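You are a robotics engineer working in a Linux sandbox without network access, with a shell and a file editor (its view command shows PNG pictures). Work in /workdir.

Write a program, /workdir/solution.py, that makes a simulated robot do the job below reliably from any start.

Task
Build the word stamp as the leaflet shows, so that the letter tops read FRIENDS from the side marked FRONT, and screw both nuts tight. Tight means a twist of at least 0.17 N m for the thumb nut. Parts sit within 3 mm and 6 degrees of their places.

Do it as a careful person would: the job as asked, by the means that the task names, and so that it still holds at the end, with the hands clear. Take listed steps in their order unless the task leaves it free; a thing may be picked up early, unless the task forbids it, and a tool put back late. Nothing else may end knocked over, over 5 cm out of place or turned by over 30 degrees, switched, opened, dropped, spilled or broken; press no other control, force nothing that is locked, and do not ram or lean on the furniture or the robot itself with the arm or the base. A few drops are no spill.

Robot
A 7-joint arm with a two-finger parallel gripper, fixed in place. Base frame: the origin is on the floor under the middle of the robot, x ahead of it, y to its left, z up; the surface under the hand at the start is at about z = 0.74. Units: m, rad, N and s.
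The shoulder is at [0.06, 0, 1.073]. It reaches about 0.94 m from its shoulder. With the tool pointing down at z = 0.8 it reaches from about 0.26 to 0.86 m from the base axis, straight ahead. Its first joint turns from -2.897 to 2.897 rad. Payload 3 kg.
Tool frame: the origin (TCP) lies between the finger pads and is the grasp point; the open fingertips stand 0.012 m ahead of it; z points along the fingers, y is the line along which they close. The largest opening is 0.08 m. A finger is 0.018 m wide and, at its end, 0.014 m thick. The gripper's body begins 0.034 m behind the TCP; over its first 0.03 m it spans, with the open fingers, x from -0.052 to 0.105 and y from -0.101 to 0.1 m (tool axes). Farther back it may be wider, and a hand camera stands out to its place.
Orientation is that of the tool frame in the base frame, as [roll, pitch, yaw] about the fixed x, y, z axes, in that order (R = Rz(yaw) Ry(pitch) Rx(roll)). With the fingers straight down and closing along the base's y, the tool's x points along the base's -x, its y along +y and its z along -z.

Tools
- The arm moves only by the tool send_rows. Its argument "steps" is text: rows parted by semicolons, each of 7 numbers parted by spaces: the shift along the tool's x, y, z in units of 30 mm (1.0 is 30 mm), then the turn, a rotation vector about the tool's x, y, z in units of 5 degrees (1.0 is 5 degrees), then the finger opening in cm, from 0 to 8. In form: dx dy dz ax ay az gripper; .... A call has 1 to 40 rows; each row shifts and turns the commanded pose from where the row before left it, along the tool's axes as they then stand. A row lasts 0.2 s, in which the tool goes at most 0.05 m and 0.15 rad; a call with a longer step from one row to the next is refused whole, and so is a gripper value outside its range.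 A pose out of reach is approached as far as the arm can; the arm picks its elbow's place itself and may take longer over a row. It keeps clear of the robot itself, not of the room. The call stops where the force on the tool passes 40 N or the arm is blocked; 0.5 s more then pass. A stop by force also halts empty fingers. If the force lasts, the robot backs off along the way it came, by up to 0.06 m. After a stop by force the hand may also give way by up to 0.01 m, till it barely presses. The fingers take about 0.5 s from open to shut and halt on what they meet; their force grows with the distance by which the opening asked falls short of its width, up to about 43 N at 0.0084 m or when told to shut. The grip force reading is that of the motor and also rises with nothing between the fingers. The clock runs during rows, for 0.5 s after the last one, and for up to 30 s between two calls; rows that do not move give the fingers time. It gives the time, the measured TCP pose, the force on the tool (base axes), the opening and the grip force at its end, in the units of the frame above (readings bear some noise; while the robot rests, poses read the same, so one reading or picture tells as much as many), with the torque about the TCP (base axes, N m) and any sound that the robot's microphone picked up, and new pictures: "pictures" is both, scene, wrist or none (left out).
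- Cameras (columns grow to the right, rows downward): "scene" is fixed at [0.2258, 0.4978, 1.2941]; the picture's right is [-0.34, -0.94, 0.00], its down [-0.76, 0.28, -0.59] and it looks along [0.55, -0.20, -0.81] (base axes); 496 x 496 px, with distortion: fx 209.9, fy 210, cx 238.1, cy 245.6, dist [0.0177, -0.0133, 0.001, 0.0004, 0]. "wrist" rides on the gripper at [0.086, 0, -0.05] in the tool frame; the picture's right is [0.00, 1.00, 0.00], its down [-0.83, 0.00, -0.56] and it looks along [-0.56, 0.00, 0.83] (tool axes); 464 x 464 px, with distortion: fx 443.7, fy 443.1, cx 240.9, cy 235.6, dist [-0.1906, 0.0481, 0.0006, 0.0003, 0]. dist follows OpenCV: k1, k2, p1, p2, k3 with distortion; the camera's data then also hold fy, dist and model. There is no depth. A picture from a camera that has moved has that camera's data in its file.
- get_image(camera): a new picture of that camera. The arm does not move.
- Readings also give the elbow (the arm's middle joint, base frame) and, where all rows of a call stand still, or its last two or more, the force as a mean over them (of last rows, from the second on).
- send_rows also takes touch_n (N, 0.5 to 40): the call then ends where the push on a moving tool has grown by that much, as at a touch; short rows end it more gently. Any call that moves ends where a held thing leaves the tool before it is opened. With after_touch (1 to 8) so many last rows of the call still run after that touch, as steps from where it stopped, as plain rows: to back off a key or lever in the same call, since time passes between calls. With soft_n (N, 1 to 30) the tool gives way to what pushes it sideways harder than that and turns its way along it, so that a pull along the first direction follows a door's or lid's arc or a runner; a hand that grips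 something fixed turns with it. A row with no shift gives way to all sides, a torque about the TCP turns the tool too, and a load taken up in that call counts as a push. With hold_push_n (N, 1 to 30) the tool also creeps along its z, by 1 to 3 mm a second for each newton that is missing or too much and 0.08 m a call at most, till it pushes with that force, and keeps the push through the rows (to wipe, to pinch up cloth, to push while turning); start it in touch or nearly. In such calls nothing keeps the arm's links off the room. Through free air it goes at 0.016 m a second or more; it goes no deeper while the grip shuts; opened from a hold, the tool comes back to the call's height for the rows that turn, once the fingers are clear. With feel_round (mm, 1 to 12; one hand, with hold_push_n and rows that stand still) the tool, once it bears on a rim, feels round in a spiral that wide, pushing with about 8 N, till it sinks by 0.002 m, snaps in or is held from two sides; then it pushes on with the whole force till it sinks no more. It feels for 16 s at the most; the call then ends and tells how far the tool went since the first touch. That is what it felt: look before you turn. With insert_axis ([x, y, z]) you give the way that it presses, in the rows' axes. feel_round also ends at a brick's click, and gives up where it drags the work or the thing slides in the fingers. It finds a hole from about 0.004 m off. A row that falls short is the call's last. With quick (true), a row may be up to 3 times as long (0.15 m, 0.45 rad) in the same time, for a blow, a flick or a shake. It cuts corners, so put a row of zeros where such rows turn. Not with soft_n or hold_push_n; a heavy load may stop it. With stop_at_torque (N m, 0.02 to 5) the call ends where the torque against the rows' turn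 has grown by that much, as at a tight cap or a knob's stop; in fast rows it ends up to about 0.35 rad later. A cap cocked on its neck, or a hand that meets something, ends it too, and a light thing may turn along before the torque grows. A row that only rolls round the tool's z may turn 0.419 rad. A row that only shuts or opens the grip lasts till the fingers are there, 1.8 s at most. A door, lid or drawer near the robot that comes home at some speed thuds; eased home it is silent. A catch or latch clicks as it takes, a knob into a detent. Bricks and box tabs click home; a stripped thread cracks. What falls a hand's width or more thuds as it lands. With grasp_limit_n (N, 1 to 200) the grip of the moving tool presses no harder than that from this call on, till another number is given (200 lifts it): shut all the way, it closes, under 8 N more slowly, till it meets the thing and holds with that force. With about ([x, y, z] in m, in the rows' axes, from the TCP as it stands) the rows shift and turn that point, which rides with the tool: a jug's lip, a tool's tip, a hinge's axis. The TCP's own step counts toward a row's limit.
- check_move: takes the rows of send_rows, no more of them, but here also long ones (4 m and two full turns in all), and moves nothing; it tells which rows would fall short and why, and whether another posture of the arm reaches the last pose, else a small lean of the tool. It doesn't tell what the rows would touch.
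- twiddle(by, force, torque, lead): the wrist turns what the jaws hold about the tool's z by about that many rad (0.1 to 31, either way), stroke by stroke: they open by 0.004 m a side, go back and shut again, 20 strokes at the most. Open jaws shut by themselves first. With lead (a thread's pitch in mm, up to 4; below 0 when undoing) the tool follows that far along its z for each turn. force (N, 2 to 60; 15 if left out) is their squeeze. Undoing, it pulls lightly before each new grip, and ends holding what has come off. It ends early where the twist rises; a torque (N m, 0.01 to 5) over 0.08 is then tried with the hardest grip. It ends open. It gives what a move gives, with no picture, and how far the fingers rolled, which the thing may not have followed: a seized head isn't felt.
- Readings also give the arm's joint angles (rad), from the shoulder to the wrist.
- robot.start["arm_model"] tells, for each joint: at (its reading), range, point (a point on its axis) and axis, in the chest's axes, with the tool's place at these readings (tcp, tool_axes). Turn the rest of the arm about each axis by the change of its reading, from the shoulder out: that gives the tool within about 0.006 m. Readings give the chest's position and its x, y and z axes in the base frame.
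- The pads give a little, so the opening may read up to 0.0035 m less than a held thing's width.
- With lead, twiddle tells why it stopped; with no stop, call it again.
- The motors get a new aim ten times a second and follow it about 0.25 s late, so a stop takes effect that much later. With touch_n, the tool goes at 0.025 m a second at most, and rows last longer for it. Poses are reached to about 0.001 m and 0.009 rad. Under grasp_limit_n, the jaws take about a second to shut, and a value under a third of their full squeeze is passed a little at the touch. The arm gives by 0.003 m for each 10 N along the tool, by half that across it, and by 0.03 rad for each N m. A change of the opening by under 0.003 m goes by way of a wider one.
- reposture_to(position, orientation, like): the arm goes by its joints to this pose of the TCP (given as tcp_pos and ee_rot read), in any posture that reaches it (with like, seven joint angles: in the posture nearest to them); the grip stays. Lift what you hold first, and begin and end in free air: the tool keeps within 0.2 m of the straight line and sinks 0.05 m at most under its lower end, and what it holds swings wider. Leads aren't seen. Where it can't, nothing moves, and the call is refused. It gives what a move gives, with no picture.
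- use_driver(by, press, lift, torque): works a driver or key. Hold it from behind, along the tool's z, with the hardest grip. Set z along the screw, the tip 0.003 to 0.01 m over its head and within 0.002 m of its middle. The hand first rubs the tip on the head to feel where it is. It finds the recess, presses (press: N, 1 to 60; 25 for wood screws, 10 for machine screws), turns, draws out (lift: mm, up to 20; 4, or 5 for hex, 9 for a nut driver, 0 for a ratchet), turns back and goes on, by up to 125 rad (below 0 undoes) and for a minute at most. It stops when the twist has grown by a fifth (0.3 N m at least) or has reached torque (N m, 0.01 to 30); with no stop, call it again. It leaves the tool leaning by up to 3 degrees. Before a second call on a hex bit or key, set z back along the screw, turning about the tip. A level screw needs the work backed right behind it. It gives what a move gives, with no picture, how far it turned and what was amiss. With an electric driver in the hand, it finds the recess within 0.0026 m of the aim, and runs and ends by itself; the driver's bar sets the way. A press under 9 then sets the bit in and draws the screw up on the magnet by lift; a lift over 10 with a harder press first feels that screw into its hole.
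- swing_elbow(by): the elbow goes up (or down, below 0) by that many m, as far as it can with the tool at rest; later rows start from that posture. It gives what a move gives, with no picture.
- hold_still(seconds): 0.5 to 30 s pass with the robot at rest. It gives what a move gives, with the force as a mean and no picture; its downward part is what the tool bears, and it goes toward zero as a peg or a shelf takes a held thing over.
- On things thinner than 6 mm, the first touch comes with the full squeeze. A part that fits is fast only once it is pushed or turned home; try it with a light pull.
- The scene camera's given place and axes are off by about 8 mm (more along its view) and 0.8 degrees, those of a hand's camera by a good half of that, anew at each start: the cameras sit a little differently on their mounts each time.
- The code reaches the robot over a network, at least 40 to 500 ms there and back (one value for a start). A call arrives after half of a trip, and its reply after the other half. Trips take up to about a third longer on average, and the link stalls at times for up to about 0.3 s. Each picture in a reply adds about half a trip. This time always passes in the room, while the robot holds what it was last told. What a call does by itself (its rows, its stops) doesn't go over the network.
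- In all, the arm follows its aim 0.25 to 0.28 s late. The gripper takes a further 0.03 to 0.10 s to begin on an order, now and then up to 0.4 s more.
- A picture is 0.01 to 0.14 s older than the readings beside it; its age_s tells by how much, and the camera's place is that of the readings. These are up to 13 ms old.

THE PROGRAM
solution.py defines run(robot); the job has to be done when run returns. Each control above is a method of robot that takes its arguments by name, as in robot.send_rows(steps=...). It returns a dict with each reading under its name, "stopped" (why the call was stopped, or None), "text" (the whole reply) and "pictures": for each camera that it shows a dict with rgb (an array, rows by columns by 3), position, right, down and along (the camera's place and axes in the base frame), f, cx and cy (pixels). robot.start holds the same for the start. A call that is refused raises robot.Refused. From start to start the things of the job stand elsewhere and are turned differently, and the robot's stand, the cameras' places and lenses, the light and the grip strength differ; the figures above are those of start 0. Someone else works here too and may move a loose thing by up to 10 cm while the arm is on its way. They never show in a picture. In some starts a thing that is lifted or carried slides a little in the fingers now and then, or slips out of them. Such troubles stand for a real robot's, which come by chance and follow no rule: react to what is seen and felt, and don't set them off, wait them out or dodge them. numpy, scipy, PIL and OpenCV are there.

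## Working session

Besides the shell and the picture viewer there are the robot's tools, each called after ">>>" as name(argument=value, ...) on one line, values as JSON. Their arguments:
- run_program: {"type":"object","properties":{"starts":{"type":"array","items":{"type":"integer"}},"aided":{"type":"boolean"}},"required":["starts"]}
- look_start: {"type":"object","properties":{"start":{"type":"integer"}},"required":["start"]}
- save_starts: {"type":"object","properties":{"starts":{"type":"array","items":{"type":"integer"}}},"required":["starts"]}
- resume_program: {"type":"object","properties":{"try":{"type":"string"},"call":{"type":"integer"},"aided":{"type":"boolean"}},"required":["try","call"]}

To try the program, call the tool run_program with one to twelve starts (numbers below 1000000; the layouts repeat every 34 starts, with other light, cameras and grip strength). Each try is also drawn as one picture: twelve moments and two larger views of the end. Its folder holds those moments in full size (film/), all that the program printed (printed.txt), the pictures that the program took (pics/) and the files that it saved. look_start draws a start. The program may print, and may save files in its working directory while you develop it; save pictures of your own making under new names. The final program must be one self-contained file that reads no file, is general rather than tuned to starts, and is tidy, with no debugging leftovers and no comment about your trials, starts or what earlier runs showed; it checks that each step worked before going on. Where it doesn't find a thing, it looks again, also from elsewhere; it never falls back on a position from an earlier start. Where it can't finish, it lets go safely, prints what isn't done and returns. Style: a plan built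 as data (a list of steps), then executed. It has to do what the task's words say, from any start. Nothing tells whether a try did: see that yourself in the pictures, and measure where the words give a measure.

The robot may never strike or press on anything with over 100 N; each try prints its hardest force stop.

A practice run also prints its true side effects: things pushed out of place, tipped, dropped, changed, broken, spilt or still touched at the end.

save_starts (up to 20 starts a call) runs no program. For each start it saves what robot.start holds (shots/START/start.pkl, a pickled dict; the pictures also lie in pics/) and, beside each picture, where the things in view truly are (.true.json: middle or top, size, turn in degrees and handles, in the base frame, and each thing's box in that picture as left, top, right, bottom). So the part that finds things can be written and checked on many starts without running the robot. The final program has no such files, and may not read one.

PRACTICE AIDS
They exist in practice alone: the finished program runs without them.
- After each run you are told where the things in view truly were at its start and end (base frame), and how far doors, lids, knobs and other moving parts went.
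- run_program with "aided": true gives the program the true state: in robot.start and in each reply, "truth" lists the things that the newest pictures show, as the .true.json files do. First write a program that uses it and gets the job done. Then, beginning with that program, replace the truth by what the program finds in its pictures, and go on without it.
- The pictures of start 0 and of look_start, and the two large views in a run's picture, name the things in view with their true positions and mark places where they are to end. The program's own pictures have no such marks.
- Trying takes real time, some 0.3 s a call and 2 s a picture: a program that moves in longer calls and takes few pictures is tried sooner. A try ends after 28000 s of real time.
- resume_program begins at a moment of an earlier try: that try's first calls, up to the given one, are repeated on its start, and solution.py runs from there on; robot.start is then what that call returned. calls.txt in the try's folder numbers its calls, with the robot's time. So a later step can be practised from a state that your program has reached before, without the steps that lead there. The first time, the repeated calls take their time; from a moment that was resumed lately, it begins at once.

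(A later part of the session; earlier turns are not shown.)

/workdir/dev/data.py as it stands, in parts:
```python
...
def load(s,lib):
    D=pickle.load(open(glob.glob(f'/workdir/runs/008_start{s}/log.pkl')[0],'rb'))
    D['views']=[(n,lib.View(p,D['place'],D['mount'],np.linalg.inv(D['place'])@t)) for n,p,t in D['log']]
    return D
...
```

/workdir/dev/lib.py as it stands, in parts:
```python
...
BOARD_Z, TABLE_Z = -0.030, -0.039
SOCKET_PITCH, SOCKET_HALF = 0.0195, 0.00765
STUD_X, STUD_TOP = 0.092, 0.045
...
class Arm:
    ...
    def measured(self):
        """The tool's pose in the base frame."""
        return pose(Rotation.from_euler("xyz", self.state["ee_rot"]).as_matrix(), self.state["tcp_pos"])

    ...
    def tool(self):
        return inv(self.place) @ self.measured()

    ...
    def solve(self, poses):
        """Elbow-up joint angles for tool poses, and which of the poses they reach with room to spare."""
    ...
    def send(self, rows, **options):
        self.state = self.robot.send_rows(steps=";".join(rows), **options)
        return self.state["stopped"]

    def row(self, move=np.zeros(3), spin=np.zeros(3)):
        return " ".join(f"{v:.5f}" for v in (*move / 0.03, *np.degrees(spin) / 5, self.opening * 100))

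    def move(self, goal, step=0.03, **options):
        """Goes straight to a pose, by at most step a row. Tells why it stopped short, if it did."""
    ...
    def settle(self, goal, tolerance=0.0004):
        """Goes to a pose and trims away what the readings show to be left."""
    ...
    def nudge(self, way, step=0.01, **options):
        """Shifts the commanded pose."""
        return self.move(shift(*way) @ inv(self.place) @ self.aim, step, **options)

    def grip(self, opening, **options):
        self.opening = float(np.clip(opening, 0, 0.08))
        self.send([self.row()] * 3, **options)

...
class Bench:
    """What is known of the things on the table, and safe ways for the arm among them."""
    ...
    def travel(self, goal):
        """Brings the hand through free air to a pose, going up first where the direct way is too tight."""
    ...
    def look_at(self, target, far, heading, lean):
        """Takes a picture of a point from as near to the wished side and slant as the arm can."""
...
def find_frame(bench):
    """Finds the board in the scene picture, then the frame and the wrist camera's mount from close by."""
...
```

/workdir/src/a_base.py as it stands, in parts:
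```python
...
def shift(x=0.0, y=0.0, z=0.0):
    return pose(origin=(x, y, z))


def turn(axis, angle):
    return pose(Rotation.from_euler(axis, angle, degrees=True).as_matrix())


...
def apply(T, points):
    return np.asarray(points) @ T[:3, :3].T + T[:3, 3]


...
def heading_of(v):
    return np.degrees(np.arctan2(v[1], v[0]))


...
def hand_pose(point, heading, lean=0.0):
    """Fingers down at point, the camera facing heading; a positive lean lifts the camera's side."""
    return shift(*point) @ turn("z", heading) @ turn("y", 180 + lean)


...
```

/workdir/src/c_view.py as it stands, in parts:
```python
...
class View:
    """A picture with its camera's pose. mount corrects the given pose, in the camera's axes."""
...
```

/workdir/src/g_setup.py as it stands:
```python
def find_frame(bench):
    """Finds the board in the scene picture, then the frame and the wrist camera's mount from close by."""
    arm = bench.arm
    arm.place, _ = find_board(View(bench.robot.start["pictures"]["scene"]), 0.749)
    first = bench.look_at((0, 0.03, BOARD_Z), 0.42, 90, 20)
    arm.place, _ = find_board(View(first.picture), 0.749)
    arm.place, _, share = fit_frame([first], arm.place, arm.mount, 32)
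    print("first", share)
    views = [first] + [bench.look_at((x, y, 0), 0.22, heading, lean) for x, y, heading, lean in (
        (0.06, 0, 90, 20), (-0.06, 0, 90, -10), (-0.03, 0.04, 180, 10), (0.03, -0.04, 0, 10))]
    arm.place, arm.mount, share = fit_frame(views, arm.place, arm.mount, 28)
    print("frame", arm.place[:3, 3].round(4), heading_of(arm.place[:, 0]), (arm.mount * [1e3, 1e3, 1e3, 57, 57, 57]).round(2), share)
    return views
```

View /workdir/dev/b.png

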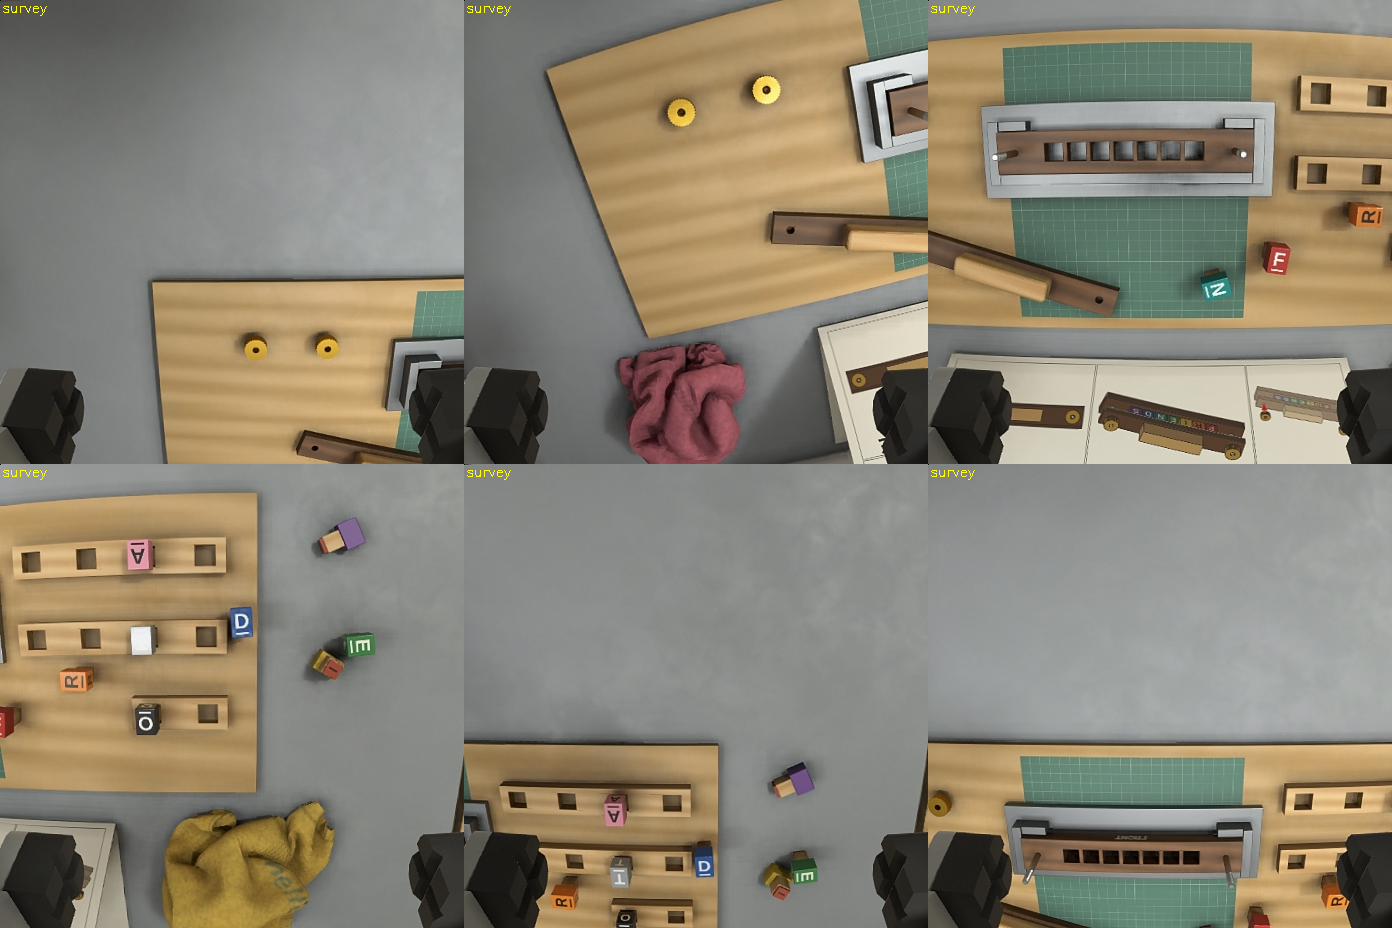

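View /workdir/dev/a.png

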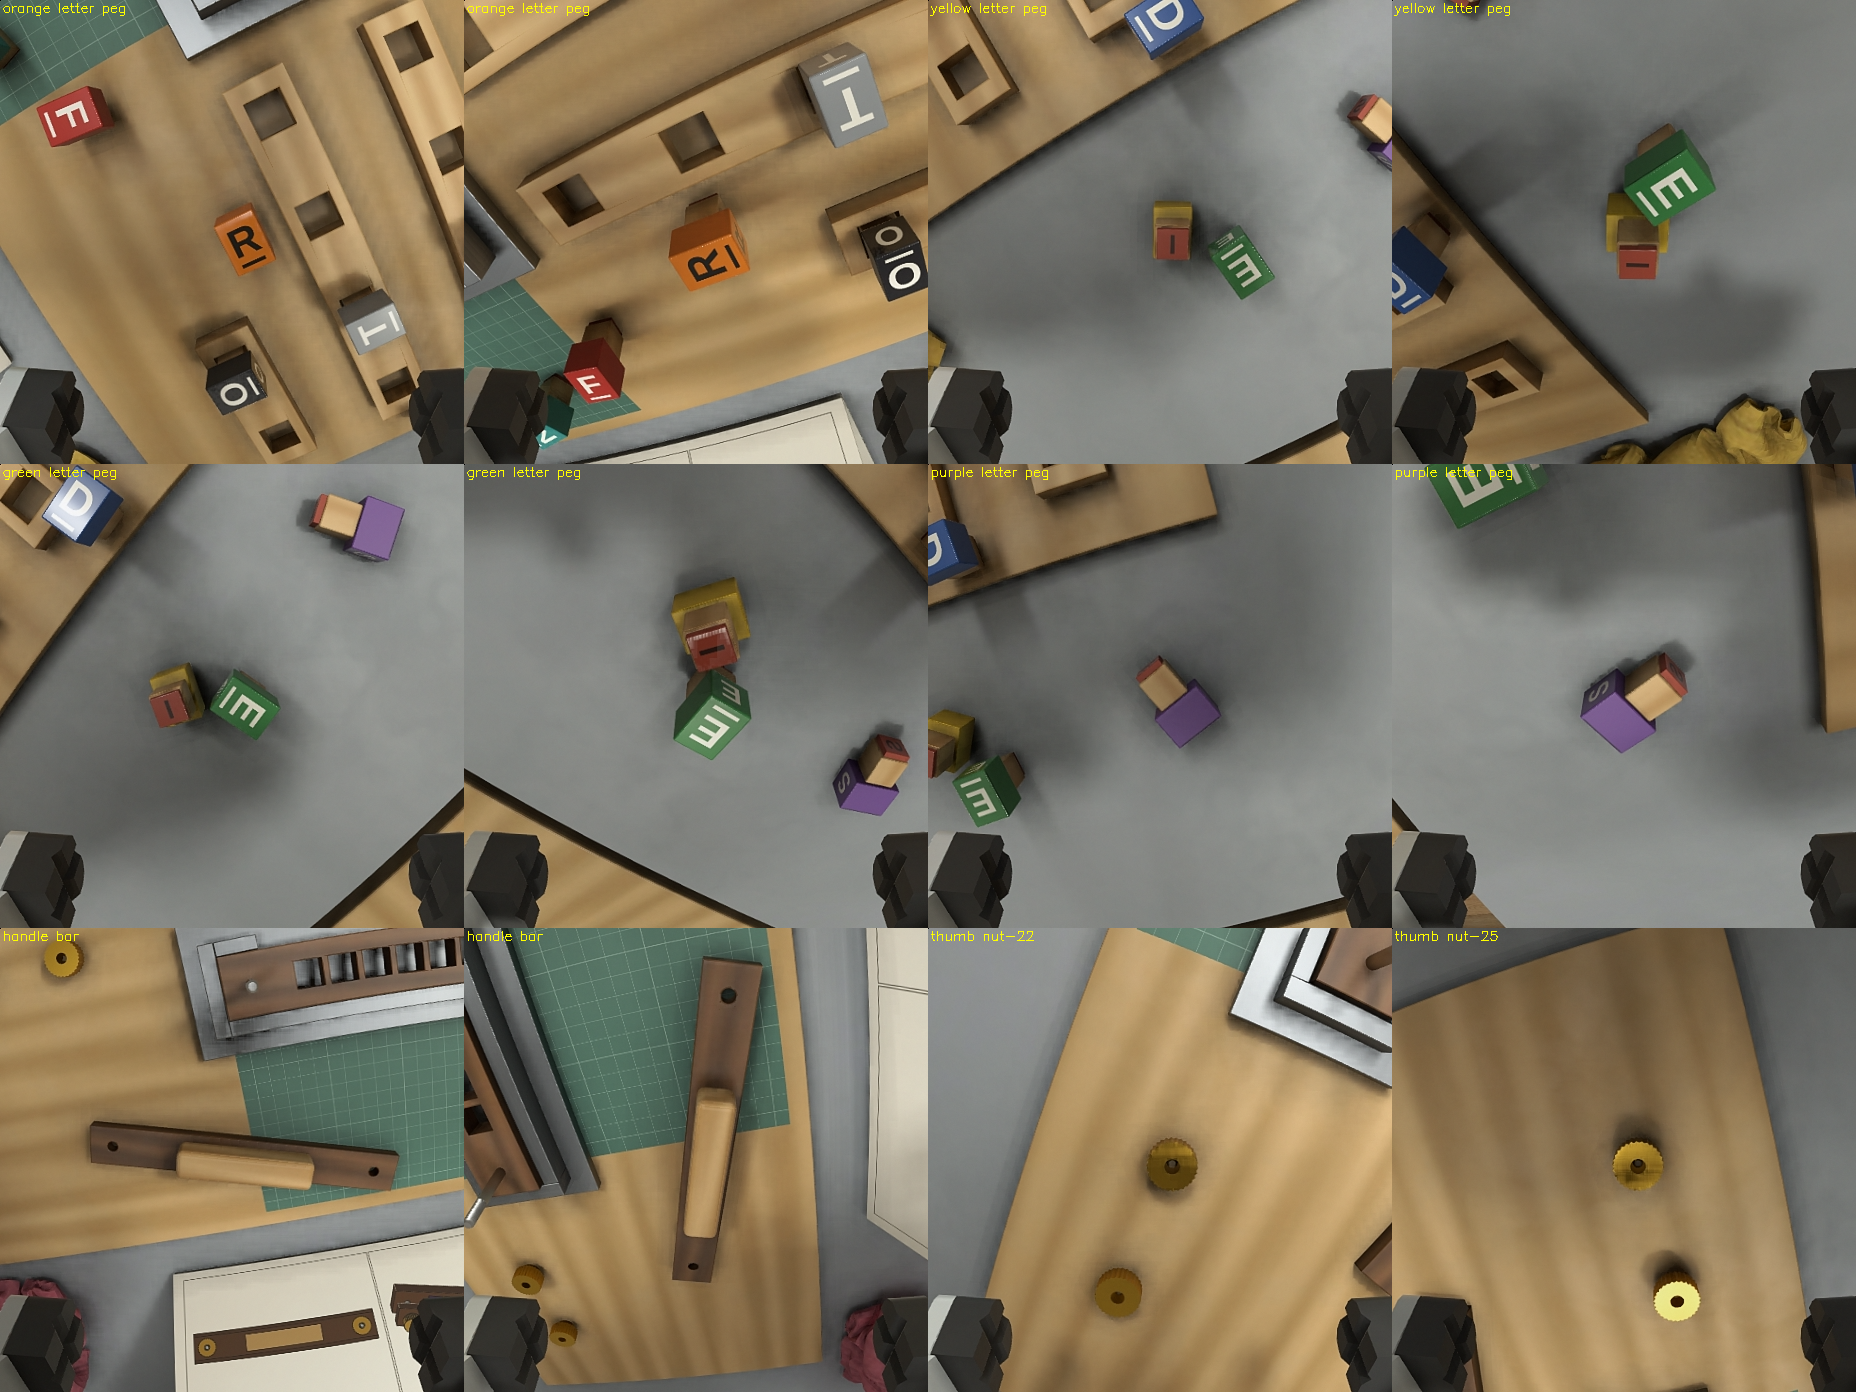

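```bash
cd /workdir; cat > dev/lay2.py <<'E'
import json,glob,numpy as np
def T(s):
    d={}
    for f in sorted(glob.glob(f'/workdir/shots/{s}/pics/*.true.json')):
        j=json.load(open(f)); j=j if isinstance(j,list) else j.get('things',j)
        for t in j: d[t['name']+(str(round(t['centre'][1]*50)) if 'nut' in t['name'] else '')]=t
    return d
if __name__=='__main__':
  print(T(0)['red letter peg'])
  for s in range(34):
    d=T(s); out=[]
    for k,t in d.items():
        c=np.array(t['centre']); r=np.hypot(*c[:2])
        if k.startswith('handle'):
            a=(t['yaw']-np.degrees(np.arctan2(c[1],c[0]))+90)%180-90
            u=np.array([np.cos(np.radians(t['yaw'])),np.sin(np.radians(t['yaw']))])
            out.append(f"bar r{r:.2f} a{a:.0f} near{min(np.hypot(*(c[:2]+k*0.095*u)) for k in(-1,1)):.2f} t{t['tilt']}")
        elif ('peg' in k or 'nut' in k) and r>0.82: out.append(f"{k.split()[0]} r{r:.2f} t{t['tilt']}")
    print(s,' | '.join(out))
E
python dev/lay2.py
```

```text
{'name': 'red letter peg', 'centre': [0.541, 0.212, 0.758], 'size': [0.018, 0.024, 0.037], 'yaw': -36.0, 'tilt': 0, 'foot_top_z': [0.74, 0.777], 'box': [386, 63, 427, 103]}
0 blue r0.84 t0 | bar r0.80 a90 near0.81 t0
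1 orange r0.88 t0 | purple r0.83 t0 | bar r0.79 a41 near0.72 t0
2 bar r0.80 a-81 near0.79 t0
3 green r0.89 t0 | bar r0.86 a30 near0.78 t0 | thumb r0.85 t0
4 bar r0.84 a-56 near0.79 t0
5 blue r0.86 t0 | bar r0.93 a-47 near0.87 t0 | thumb r0.84 t0
6 purple r0.82 t0 | bar r0.88 a-31 near0.80 t0
7 bar r0.84 a-71 near0.81 t0
8 bar r0.81 a-82 near0.81 t0
9 green r0.86 t0 | bar r0.75 a-47 near0.68 t0
10 orange r0.83 t0 | teal r0.85 t0 | blue r0.88 t0 | bar r0.88 a-71 near0.86 t0 | thumb r0.88 t0
11 teal r0.83 t0 | blue r0.84 t0 | bar r0.88 a54 near0.83 t0 | thumb r0.84 t0
12 bar r0.79 a-76 near0.78 t0
13 bar r0.87 a-60 near0.83 t0
14 bar r0.66 a-28 near0.58 t8
15 bar r0.64 a-22 near0.56 t6
16 teal r0.83 t0 | bar r0.86 a-35 near0.79 t0
17 bar r0.84 a-69 near0.81 t0
18 purple r0.83 t83 | bar r0.87 a-43 near0.80 t0
19 orange r0.83 t0 | purple r0.82 t0 | bar r0.59 a-80 near0.58 t8
20 purple r0.82 t0 | bar r0.76 a-30 near0.68 t9 | thumb r0.82 t0
21 blue r0.83 t0 | bar r0.78 a-83 near0.77 t0
22 blue r0.86 t0 | bar r0.65 a-70 near0.63 t9
23 bar r0.84 a-46 near0.78 t0
24 bar r0.78 a16 near0.68 t0
25 bar r0.79 a-67 near0.76 t0
26 bar r0.83 a85 near0.83 t0
27 yellow r0.85 t0 | bar r0.82 a68 near0.79 t0
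28 green r0.86 t0 | bar r0.64 a7 near0.55 t3 | thumb r0.83 t0 | thumb r0.90 t0
29 bar r0.76 a40 near0.69 t0
30 yellow r0.86 t0 | bar r0.91 a-22 near0.82 t0
31 bar r0.85 a-78 near0.83 t0
32 yellow r0.90 t0 | green r0.84 t0 | blue r0.84 t0 | bar r0.88 a-51 near0.82 t0
33 bar r0.79 a-66 near0.75 t0
```

```bash
cd /workdir; cat > dev/exp1.py <<'E'


import pickle
def run(robot):
    b=Bench(robot); arm=b.arm; truth={}; log=[]
    out=open('log.txt','w')
    def say(*a): print(*a,file=out,flush=True)
    def note(tr):
        for t in tr or []:
            truth[t['name']+(str(round(t['centre'][1]*50)) if 'nut' in t['name'] else '')]=t
    note(robot.start.get('truth'))
    gi=robot.get_image
    def look():
        r=gi(camera='wrist'); note(r.get('truth')); look.last=r.get('truth')
        return View(r['pictures']['wrist'],arm.place,arm.mount,arm.tool,arm.gap)
    arm.look=look
    def snap(tag):
        v=look(); log.append((tag,v.picture,arm.place@v.tool,arm.gap,look.last))
        pickle.dump(dict(log=log,truth=truth,place=arm.place,mount=arm.mount),open('log.pkl','wb'))
    def st(tag):
        s=arm.state; say(tag,'t',s['time_s'],'p',(arm.tool[:3,3]*1e3).round(1),'F',s['wrist_force'],'M',s['moment'],'gap',s['finger_gap'],'ff',s['finger_force'],'stop',s['stopped'])
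    arm.grip(0.08)
    find_frame(b)
    for x,y,h in ((0.28,0.0,90),(-0.04,0.08,90),(-0.36,0.08,90),(-0.36,-0.15,90)):
        b.look_at((x,y,TABLE_Z),0.42,h,20)
    b.surroundings=b.surroundings[:1]
    fr=truth['letter frame']; off=apply(inv(arm.place),fr['centre'])*[1,1,0]; say('off',off)
    yaw0=heading_of(arm.place[:,0])
    def where(t): return apply(inv(arm.place),t['centre'])-off, t['yaw']-yaw0
    def pick(p,hs,w,tag):
        for h in hs:
            T=hand_pose(p,h)
            if arm.solve([T])[1][0]: break
        else: say('unreachable',tag); return None
        b.travel(shift(z=0.09)@T); arm.grip(w+0.016); arm.move(shift(z=0.045)@T); snap(tag+' pre')
        arm.move(shift(z=0.02)@T); arm.move(T,0.005,touch_n=4); st('down'); arm.settle(T); st('settled')
        arm.grip(0); st('grip'); snap(tag+' grip'); arm.nudge((0,0,0.1),0.02); snap(tag+' lifted'); st('lifted')
        return h
    nuts=[t for k,t in truth.items() if 'nut' in k]
    for k,c in enumerate('red orange yellow green teal blue purple'.split()):
        t=truth[c+' letter peg']
        if t['tilt']: continue
        p,y=where(t); p=apply(shift(*p)@turn('z',y),(0.003,0,0.0185-0.003))
        h=pick(p,(y,y+180),0.024,c)
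        if h is None: continue
        T=hand_pose(((k-3)*SOCKET_PITCH+0.003,0,0.015),h-y)
        b.travel(shift(z=0.07)@T); arm.settle(shift(z=0.024)@T); st('hover'); snap(c+' hover')
        arm.nudge((0,0,-0.027),0.003,touch_n=4); st('insert')
        if arm.tool[2,3]>0.02:
            snap(c+' miss')
            arm.send([arm.row()]*10,hold_push_n=8,feel_round=4); arm.aim=arm.measured(); st('feel'); say(arm.state['text'][-420:])
        snap(c+' in')
        arm.grip(0.036); arm.nudge((0,0,0.07),0.02); snap(c+' after')
    p,y=where(truth['handle bar']); B=shift(*p)@turn('z',y)
    for s in (0,180):
        h=pick(apply(B@turn('z',s),(0.028,0,0.009)),(y+s,),0.02,'bar')
        if h is not None: break
    T=hand_pose((0.028,0,0.018+0.025),0)
    b.travel(shift(z=0.08)@T); arm.settle(shift(z=0.031)@T); st('hover'); snap('bar hover')
    arm.nudge((0,0,-0.034),0.003,touch_n=5); st('insert')
    if arm.tool[2,3]>0.05:
        snap('bar miss')
        arm.send([arm.row()]*10,hold_push_n=8,feel_round=4); arm.aim=arm.measured(); st('feel'); say(arm.state['text'][-420:])
    snap('bar in'); arm.grip(0.04); arm.nudge((0,0,0.07),0.02); snap('bar after')
    for t,x in zip(nuts,(STUD_X,-STUD_X)):
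        p,y=where(t); h=pick(p+[0,0,0.0075],(0,180),0.022,'nut')
        if h is None: continue
        T=hand_pose((x,0,STUD_TOP+0.015),0 if x>0 else 180)
        b.travel(shift(z=0.05)@T); arm.settle(shift(z=0.004)@T); st('hover'); snap('nut hover')
        arm.nudge((0,0,-0.012),0.002,touch_n=3); st('insert'); snap('nut on')
        for i in range(7):
            arm.state=robot.twiddle(by=25,lead=1.0,torque=0.25); arm.aim=arm.measured(); st('twiddle'); say(arm.state['text'][-500:])
            arm.opening=arm.gap; snap('nut tw')
            if arm.state['stopped']: break
        arm.grip(0.04); arm.nudge((0,0,0.07),0.02); snap('nut after')
E
cat src/a_base.py src/b_kit.py src/c_view.py src/e_arm.py src/f_bench.py src/g_setup.py > dev/lib.py; cat dev/lib.py dev/exp1.py > solution.py
```

```text
(no output)
```

>>> run_program(starts=[0,21,24,29,33], aided=true)

```text
start 0: the program ran to its end; ended at 602 s after 257 calls; force stops 2, the hardest at 41 N; side effects: none; picture: runs/009_start0/film.png
truly, at the start (base frame, m): red letter peg middle [0.541, 0.212, 0.758], turned -36.0 degrees; orange letter peg middle [0.503, 0.516, 0.767], turned -114.0 degrees; yellow letter peg middle [0.467, 0.483, 0.767], turned 7.0 degrees; green letter peg middle [0.388, 0.716, 0.767], turned -106.0 degrees; teal letter peg middle [0.363, 0.297, 0.758], turned 132.0 degrees; blue letter peg middle [0.504, 0.671, 0.767], turned -28.0 degrees; purple letter peg middle [0.249, 0.581, 0.767], turned -62.0 degrees; handle bar middle [0.648, 0.477, 0.765], turned 126.0 degrees; thumb nut middle [0.697, 0.223, 0.756], turned -4.0 degrees; thumb nut middle [0.73, 0.165, 0.756], turned 135.0 degrees; letter frame middle [0.568, 0.384, 0.794], turned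 -45.0 degrees
truly, at the end (base frame, m): red letter peg middle [0.525, 0.424, 0.778], turned -45.0 degrees; green letter peg middle [0.567, 0.383, 0.778], turned -45.0 degrees; teal letter peg middle [0.58, 0.37, 0.778], turned -45.0 degrees; blue letter peg middle [0.504, 0.67, 0.767], turned -28.0 degrees; handle bar middle [0.566, 0.384, 0.818], turned -45.0 degrees; thumb nut middle [0.569, 0.246, 0.756], turned -67.0 degrees; thumb nut middle [0.502, 0.449, 0.813], turned -87.0 degrees; letter frame middle [0.566, 0.383, 0.794], turned -45.0 degrees; word stamp board middle [0.591, 0.408, 0.757], turned -45.0 degrees; grey letter peg middle [0.388, 0.591, 0.767], turned -45.0 degrees; pink letter peg middle [0.339, 0.541, 0.767], turned -45.0 degrees; black letter peg middle [0.438, 0.64, 0.767], turned -45.0 degrees; word stamp leaflet middle [0.793, 0.579, 0.873], turned -45.0 degrees; yellow baby t-shirt middle [0.504, 0.826, 0.771]
first 0.9945054945054945
frame [0.5667 0.3838 0.7786] -44.87198167651713 [ 2.23  2.63 -8.54  0.04  0.09 -0.1 ] 0.9076923076923077

start 21: the program ran to its end; ended at 974 s after 304 calls; force stops 0; side effects: none; picture: runs/009_start21/film.png
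truly, at the start (base frame, m): red letter peg middle [0.282, 0.455, 0.758], turned 149.0 degrees; orange letter peg middle [0.542, 0.588, 0.767], turned 148.0 degrees; yellow letter peg middle [0.491, 0.55, 0.767], turned 38.0 degrees; green letter peg middle [0.227, 0.409, 0.758], turned -26.0 degrees; teal letter peg middle [0.438, 0.419, 0.767], turned -11.0 degrees; blue letter peg middle [0.632, 0.532, 0.767], turned 3.0 degrees; purple letter peg middle [0.396, 0.313, 0.758], turned 2.0 degrees; handle bar middle [0.614, 0.474, 0.765], turned 135.0 degrees; thumb nut middle [0.681, 0.214, 0.756], turned 135.0 degrees; thumb nut middle [0.741, 0.156, 0.756], turned 130.0 degrees; pink letter peg middle [0.339, 0.542, 0.767], turned -45.0 degrees; grey letter peg middle [0.389, 0.591, 0.767], turned -45.0 degrees
truly, at the end (base frame, m): red letter peg middle [0.527, 0.425, 0.778], turned -45.0 degrees; orange letter peg middle [0.541, 0.412, 0.778], turned -45.0 degrees; yellow letter peg middle [0.555, 0.398, 0.778], turned -45.0 degrees; green letter peg middle [0.568, 0.384, 0.778], turned -45.0 degrees; handle bar middle [0.57, 0.383, 0.82], turned -45.0 degrees; thumb nut middle [0.441, 0.482, 0.759], turned -147.0 degrees; letter frame middle [0.568, 0.384, 0.794], turned -45.0 degrees; word stamp board middle [0.593, 0.408, 0.757], turned -45.0 degrees; grey letter peg middle [0.389, 0.591, 0.767], turned -45.0 degrees; pink letter peg middle [0.34, 0.541, 0.767], turned -45.0 degrees; black letter peg middle [0.439, 0.64, 0.767], turned -45.0 degrees; word stamp leaflet middle [0.781, 0.595, 0.873], turned -44.0 degrees; yellow baby t-shirt middle [0.504, 0.826, 0.771]
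first 0.9945054945054945
frame [0.5681 0.3833 0.7816] -44.455786450227855 [-1.97  5.59 -0.34  0.59  0.37 -0.54] 0.9021978021978022

start 24: the program crashed; ended at 176 s after 128 calls; force stops 0; side effects: none; picture: runs/009_start24/film.png
truly, at the start (base frame, m): red letter peg middle [0.569, -0.181, 0.767], turned 32.0 degrees; orange letter peg middle [0.74, 0.062, 0.767], turned -71.0 degrees; yellow letter peg middle [0.751, 0.264, 0.767], turned 34.0 degrees; green letter peg middle [0.728, 0.135, 0.767], turned 131.0 degrees; teal letter peg middle [0.387, 0.012, 0.758], turned 21.0 degrees; blue letter peg middle [0.53, 0.04, 0.767], turned 140.0 degrees; purple letter peg middle [0.482, 0.21, 0.758], turned -174.0 degrees; handle bar middle [0.642, -0.435, 0.765], turned -18.0 degrees; thumb nut middle [0.606, -0.275, 0.756], turned 56.0 degrees; thumb nut middle [0.603, -0.354, 0.756], turned -11.0 degrees
truly, at the end (base frame, m): red letter peg middle [0.622, -0.022, 0.778], turned -90.0 degrees; orange letter peg middle [0.622, -0.04, 0.778], turned -90.0 degrees; yellow letter peg middle [0.622, -0.06, 0.778], turned -90.0 degrees; green letter peg middle [0.622, -0.079, 0.778], turned -90.0 degrees; teal letter peg middle [0.387, 0.012, 0.758], turned 21.0 degrees; blue letter peg middle [0.53, 0.04, 0.767], turned 140.0 degrees; purple letter peg middle [0.482, 0.21, 0.758], turned -174.0 degrees; handle bar middle [0.642, -0.435, 0.765], turned -18.0 degrees; thumb nut middle [0.606, -0.275, 0.756], turned 56.0 degrees; thumb nut middle [0.603, -0.354, 0.756], turned -11.0 degrees; letter frame middle [0.622, -0.08, 0.794], turned -90.0 degrees; word stamp board middle [0.658, -0.08, 0.757], turned -90.0 degrees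; word stamp leaflet middle [0.903, -0.072, 0.873], turned -89.0 degrees; grey letter peg middle [0.643, 0.193, 0.767], turned -90.0 degrees; pink letter peg middle [0.573, 0.193, 0.767], turned -90.0 degrees; black letter peg middle [0.713, 0.193, 0.767], turned -90.0 degrees
first 0.9945054945054945
frame [ 0.6219 -0.0802  0.7789] -89.67167239351318 [ 3.72 -4.03  0.4  -0.42  0.57  0.02] 0.9120879120879121
Traceback (most recent call last):
  File "solution.py", line 607, in run
    h=pick(p,(y,y+180),0.024,c)
  File "solution.py", line 598, in pick
    b.travel(shift(z=0.09)@T); arm.grip(w+0.016); arm.move(shift(z=0.045)@T); snap(tag+' pre')
    ~~~~~~~~^^^^^^^^^^^^^^^^^
  File "solution.py", line 526, in travel
    raise Trouble("no clear way for the arm")
<run_path>.Trouble: no clear way for the arm

start 29: the program crashed; ended at 112 s after 69 calls; force stops 0; side effects: none; picture: runs/009_start29/film.png
truly, at the start (base frame, m): red letter peg middle [0.379, 0.357, 0.758], turned 35.0 degrees; orange letter peg middle [0.586, 0.274, 0.767], turned 178.0 degrees; yellow letter peg middle [0.548, 0.514, 0.767], turned -68.0 degrees; green letter peg middle [0.443, 0.496, 0.767], turned 10.0 degrees; teal letter peg middle [0.215, 0.627, 0.758], turned 35.0 degrees; blue letter peg middle [0.573, 0.184, 0.758], turned -12.0 degrees; purple letter peg middle [0.25, 0.579, 0.767], turned 152.0 degrees; handle bar middle [0.755, 0.122, 0.765], turned -131.0 degrees; thumb nut middle [0.694, 0.23, 0.756], turned 163.0 degrees; thumb nut middle [0.733, 0.184, 0.756], turned -141.0 degrees; pink letter peg middle [0.339, 0.542, 0.767], turned -45.0 degrees
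truly, at the end (base frame, m): red letter peg middle [0.525, 0.426, 0.778], turned -45.0 degrees; orange letter peg middle [0.539, 0.412, 0.778], turned -45.0 degrees; yellow letter peg middle [0.548, 0.514, 0.767], turned -68.0 degrees; green letter peg middle [0.443, 0.496, 0.767], turned 10.0 degrees; teal letter peg middle [0.215, 0.627, 0.758], turned 35.0 degrees; blue letter peg middle [0.573, 0.184, 0.758], turned -12.0 degrees; purple letter peg middle [0.25, 0.579, 0.767], turned 152.0 degrees; handle bar middle [0.755, 0.122, 0.765], turned -131.0 degrees; thumb nut middle [0.694, 0.23, 0.756], turned 163.0 degrees; letter frame middle [0.567, 0.384, 0.794], turned -45.0 degrees; word stamp board middle [0.593, 0.409, 0.757], turned -45.0 degrees; grey letter peg middle [0.389, 0.591, 0.767], turned -45.0 degrees; pink letter peg middle [0.339, 0.542, 0.767], turned -45.0 degrees; black letter peg middle [0.438, 0.641, 0.767], turned -45.0 degrees; word stamp leaflet middle [0.777, 0.599, 0.873], turned -47.0 degrees; yellow baby t-shirt middle [0.504, 0.826, 0.771]
first 1.0
frame [0.5665 0.3847 0.7777] -45.01784537526277 [ 2.96 -1.17 -4.73 -0.24 -0.35  0.36] 0.9032967032967033
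Traceback (most recent call last):
  File "solution.py", line 607, in run
    h=pick(p,(y,y+180),0.024,c)
  File "solution.py", line 598, in pick
    b.travel(shift(z=0.09)@T); arm.grip(w+0.016); arm.move(shift(z=0.045)@T); snap(tag+' pre')
    ~~~~~~~~^^^^^^^^^^^^^^^^^
  File "solution.py", line 526, in travel
    raise Trouble("no clear way for the arm")
<run_path>.Trouble: no clear way for the arm

start 33: the program crashed; ended at 221 s after 157 calls; force stops 2, the hardest at 42 N; side effects: none; picture: runs/009_start33/film.png
truly, at the start (base frame, m): red letter peg middle [0.716, -0.043, 0.767], turned -7.0 degrees; orange letter peg middle [0.697, 0.076, 0.767], turned -50.0 degrees; yellow letter peg middle [0.608, 0.022, 0.767], turned -25.0 degrees; green letter peg middle [0.723, 0.321, 0.758], turned 29.0 degrees; teal letter peg middle [0.676, -0.094, 0.767], turned 42.0 degrees; blue letter peg middle [0.52, 0.215, 0.767], turned 69.0 degrees; purple letter peg middle [0.459, -0.004, 0.758], turned -121.0 degrees; handle bar middle [0.749, -0.244, 0.765], turned -84.0 degrees; thumb nut middle [0.568, -0.31, 0.756], turned -13.0 degrees; thumb nut middle [0.583, -0.4, 0.756], turned 90.0 degrees
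truly, at the end (base frame, m): red letter peg middle [0.626, -0.068, 0.778], turned -90.0 degrees; orange letter peg middle [0.626, -0.088, 0.778], turned -90.0 degrees; yellow letter peg middle [0.626, -0.107, 0.778], turned -90.0 degrees; green letter peg middle [0.626, -0.126, 0.778], turned -90.0 degrees; teal letter peg middle [0.626, -0.146, 0.778], turned -90.0 degrees; blue letter peg middle [0.443, 0.241, 0.758], turned 86.0 degrees; purple letter peg middle [0.459, -0.004, 0.758], turned -121.0 degrees; handle bar middle [0.752, -0.241, 0.765], turned -84.0 degrees; thumb nut middle [0.571, -0.306, 0.756], turned -13.0 degrees; thumb nut middle [0.585, -0.396, 0.756], turned 90.0 degrees; letter frame middle [0.626, -0.126, 0.794], turned -90.0 degrees; word stamp board middle [0.661, -0.127, 0.757], turned -90.0 degrees; word stamp leaflet middle [0.919, -0.148, 0.873], turned -87.0 degrees; pink letter peg middle [0.577, 0.147, 0.767], turned -91.0 degrees; pink long-sleeved baby top middle [0.887, -0.492, 0.766]
first 0.9945054945054945
frame [ 0.6225 -0.1291  0.7795] -89.90535021306763 [-0.    5.78 -1.35  0.06 -0.19  0.17] 0.9065934065934066
Traceback (most recent call last):
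  File "solution.py", line 607, in run
    h=pick(p,(y,y+180),0.024,c)
  File "solution.py", line 598, in pick
    b.travel(shift(z=0.09)@T); arm.grip(w+0.016); arm.move(shift(z=0.045)@T); snap(tag+' pre')
    ~~~~~~~~^^^^^^^^^^^^^^^^^
  File "solution.py", line 526, in travel
    raise Trouble("no clear way for the arm")
<run_path>.Trouble: no clear way for the arm
```

```bash
cd /workdir; cut -c1-420 runs/009_start0/log.txt | grep -v -E '^(down|settled|lifted)' | head -70
```

```text
off [0.00080539 0.00110177 0.        ]
grip t 46.1 p [ 105.6 -140.4   -5. ] F [0.2, -0.5, -0.5] M [0.02, 0.03, -0.02] gap 0.0232 ff 42.7 stop None
hover t 54.8 p [-55.3   0.5  38.3] F [0.4, -0.6, 0.4] M [-0.02, 0.02, 0.02] gap 0.0232 ff 43.4 stop None
insert t 57.5 p [-55.3   0.8  16.7] F [-1.2, -0.6, 0.7] M [0.01, 0.01, 0.03] gap 0.0232 ff 42.7 stop stopped in row 10: the force on the tool changed by as much as was asked; the commanded pose now lies on the row's line, as far along as the tool got
grip t 76.3 p [-138.1   44.5    3.6] F [0.1, -0.1, 0.2] M [-0.01, -0.02, 0.01] gap 0.0231 ff 42.5 stop None
hover t 91.3 p [-36.3   0.3  39.2] F [0.8, 0.2, -0.4] M [0.03, 0.04, 0.0] gap 0.0231 ff 42.8 stop None
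insert t 92.6 p [-36.3   0.1  34.3] F [0.1, -0.5, -0.8] M [0.05, -0.02, -0.01] gap 0.0231 ff 42.5 stop stopped in row 3: the force on the tool changed by as much as was asked; the commanded pose now lies on the row's line, as far along as the tool got
feel t 97.8 p [-34.6   0.1  15.6] F [1.1, 0.1, -0.6] M [0.02, 0.02, 0.0] gap 0.0231 ff 43.2 stop stopped in row 10: it sank and bears again, or is held from two sides; the commanded pose is now the measured one
.703, 0.658, -0.002, 1.892, 0.012, 0.579, 1.475]
elbow: [0.2566, 0.1663, 1.2714]
joints allow a turn about the tool's z of: [1.222, -5.76]
the tool went since the first touch: [0.0009, -0.0014, -0.0189]
chest position: [-0.0001, -0.0, 1.0729]
chest axes: [[1.0, 0.0, 0.0], [0.0, 1.0, 0.0], [0.0, 0.0, 1.0]]
stopped in row 10: it sank and bears again, or is held from two sides; the commanded pose is now the measured one
grip t 111.3 p [-140.4    2.5   10.8] F [0.4, -0.1, 0.3] M [-0.02, 0.05, 0.01] gap 0.0231 ff 43.3 stop None
hover t 118.1 p [-16.8   0.2  38.7] F [-0.3, -0.2, 0.9] M [-0.03, -0.03, -0.01] gap 0.0231 ff 42.8 stop None
insert t 120.5 p [-16.3   0.2  22.2] F [0.1, 0.0, 1.0] M [-0.01, -0.03, 0.03] gap 0.0231 ff 43.1 stop stopped in row 8: the force on the tool changed by as much as was asked; the commanded pose now lies on the row's line, as far along as the tool got
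feel t 127.5 p [-15.2  -0.3  21.8] F [-0.4, -0.2, 1.7] M [-0.05, -0.01, 0.01] gap 0.0231 ff 43.2 stop stopped in row 10: it sank and bears again, or is held from two sides; the commanded pose is now the measured one
88, 1.443]
elbow: [0.2595, 0.1606, 1.2772]
joints allow a turn about the tool's z of: [1.222, -5.76]
the tool went since the first touch: [0.0003, -0.0014, -0.0001]
chest position: [0.0002, 0.0001, 1.0729]
chest axes: [[1.0, 0.0, 0.0], [0.0, 1.0, 0.0], [0.0, 0.0, 1.0]]
stops so far: 1, the hardest at 41 N
stopped in row 10: it sank and bears again, or is held from two sides; the commanded pose is now the measured one
grip t 144.9 p [-360.2  105.1    3.9] F [0.7, 0.0, 0.1] M [0.04, 0.0, -0.03] gap 0.0232 ff 42.7 stop None
hover t 155.7 p [ 2.9 -0.2 39.3] F [0.6, -0.8, -0.5] M [0.0, -0.02, -0.01] gap 0.0232 ff 43.1 stop None
insert t 157.3 p [ 3.  -0.5 33.5] F [-0.4, -0.4, 0.8] M [0.0, 0.02, -0.01] gap 0.0232 ff 42.9 stop stopped in row 4: the force on the tool changed by as much as was asked; the commanded pose now lies on the row's line, as far along as the tool got
feel t 162.2 p [ 4.2 -0.6 14.3] F [0.3, 0.3, 0.3] M [0.01, -0.01, -0.02] gap 0.0232 ff 42.5 stop stopped in row 10: it sank and bears again, or is held from two sides; the commanded pose is now the measured one
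07, 1.419]
elbow: [0.2648, 0.1561, 1.2673]
joints allow a turn about the tool's z of: [1.222, -5.585]
the tool went since the first touch: [0.0007, -0.001, -0.0189]
chest position: [0.0002, 0.0001, 1.0729]
chest axes: [[1.0, 0.0, 0.0], [0.0, 1.0, 0.0], [0.0, 0.0, 1.0]]
stops so far: 1, the hardest at 41 N
stopped in row 10: it sank and bears again, or is held from two sides; the commanded pose is now the measured one
grip t 180.8 p [ -87.1 -205.5   -4.5] F [0.8, 0.5, -0.6] M [-0.02, -0.02, 0.01] gap 0.0234 ff 43.1 stop None
hover t 193.0 p [22.5  0.3 38.9] F [-0.3, 0.4, -0.1] M [0.0, 0.01, 0.01] gap 0.0234 ff 42.8 stop None
insert t 194.5 p [22.8 -0.  34.4] F [-0.2, 0.0, -0.4] M [0.03, 0.0, 0.04] gap 0.0234 ff 42.8 stop stopped in row 4: the force on the tool changed by as much as was asked; the commanded pose now lies on the row's line, as far along as the tool got
feel t 200.4 p [25.  -0.9 15.6] F [-0.1, -0.2, 0.0] M [-0.01, 0.0, 0.0] gap 0.0234 ff 42.9 stop stopped in row 10: it sank and bears again, or is held from two sides; the commanded pose is now the measured one
2, 1.368]
elbow: [0.2717, 0.1516, 1.2649]
joints allow a turn about the tool's z of: [1.222, -5.585]
the tool went since the first touch: [0.0005, -0.0022, -0.0187]
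chest position: [0.0002, 0.0001, 1.0729]
chest axes: [[1.0, 0.0, 0.0], [0.0, 1.0, 0.0], [0.0, 0.0, 1.0]]
stops so far: 1, the hardest at 41 N
stopped in row 10: it sank and bears again, or is held from two sides; the commanded pose is now the measured one
unreachable blue
grip t 214.3 p [-362.4  -87.7    3.6] F [-0.9, 0.2, 0.0] M [0.02, 0.0, -0.01] gap 0.0233 ff 42.8 stop None
hover t 220.7 p [61.5 -0.4 39.2] F [-0.3, 0.9, -0.3] M [0.0, 0.01, 0.01] gap 0.0233 ff 42.2 stop None
insert t 223.8 p [61.2  0.4 13.7] F [0.5, -1.1, -0.3] M [0.0, -0.03, 0.02] gap 0.0233 ff 43.3 stop stopped in row 10: the force on the tool changed by as much as was asked; the commanded pose now lies on the row's line, as far along as the tool got
grip t 237.1 p [-36.1 124.2  -4.6] F [-1.1, -0.5, 0.9] M [0.09, 0.09, 0.04] gap 0.0198 ff 42.5 stop None
hover t 249.2 p [27.5  0.3 74.3] F [0.2, 0.8, -1.1] M [-0.01, -0.07, 0.03] gap 0.0198 ff 42.4 stop None
insert t 252.2 p [28.3 -0.7 48. ] F [2.2, -2.2, 0.3] M [-0.05, -0.04, -0.06] gap 0.0198 ff 42.9 stop stopped in row 11: the force on the tool changed by as much as was asked; the commanded pose now lies on the row's line, as far along as the tool got
grip t 267.5 p [205.7 -23.3 -14. ] F [-2.2, -3.4, -0.6] M [-0.03, -0.01, 0.04] gap 0.0196 ff 43.0 stop None
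hover t 275.9 p [92.9 -0.1 64.3] F [0.5, 0.2, -1.0] M [0.0, -0.05, 0.02] gap 0.0196 ff 42.9 stop None
insert t 278.1 p [92.8  0.3 55.9] F [1.3, -0.3, -1.1] M [0.03, -0.01, -0.02] gap 0.0196 ff 43.5 stop stopped in row 7: the force on the tool changed by as much as was asked; the commanded pose now lies on the row's line, as far along as the tool got
twiddle t 297.9 p [94.5  1.2 53.9] F [1.3, 0.9, -0.1] M [0.0, -0.07, 0.03] gap 0.0047 ff 14.7 stop the grip shut on nothing
.9
tcp_pos: [0.6345, 0.318, 0.8325]
ee_rot: [-3.134, -0.003, -1.658]
wrist_force: [1.3, 0.9, -0.1]
mean force: [1.39, 0.56, 0.4]
moment: [0.0, -0.07, 0.03]
finger_gap: 0.0047
finger_force: 14.7
```

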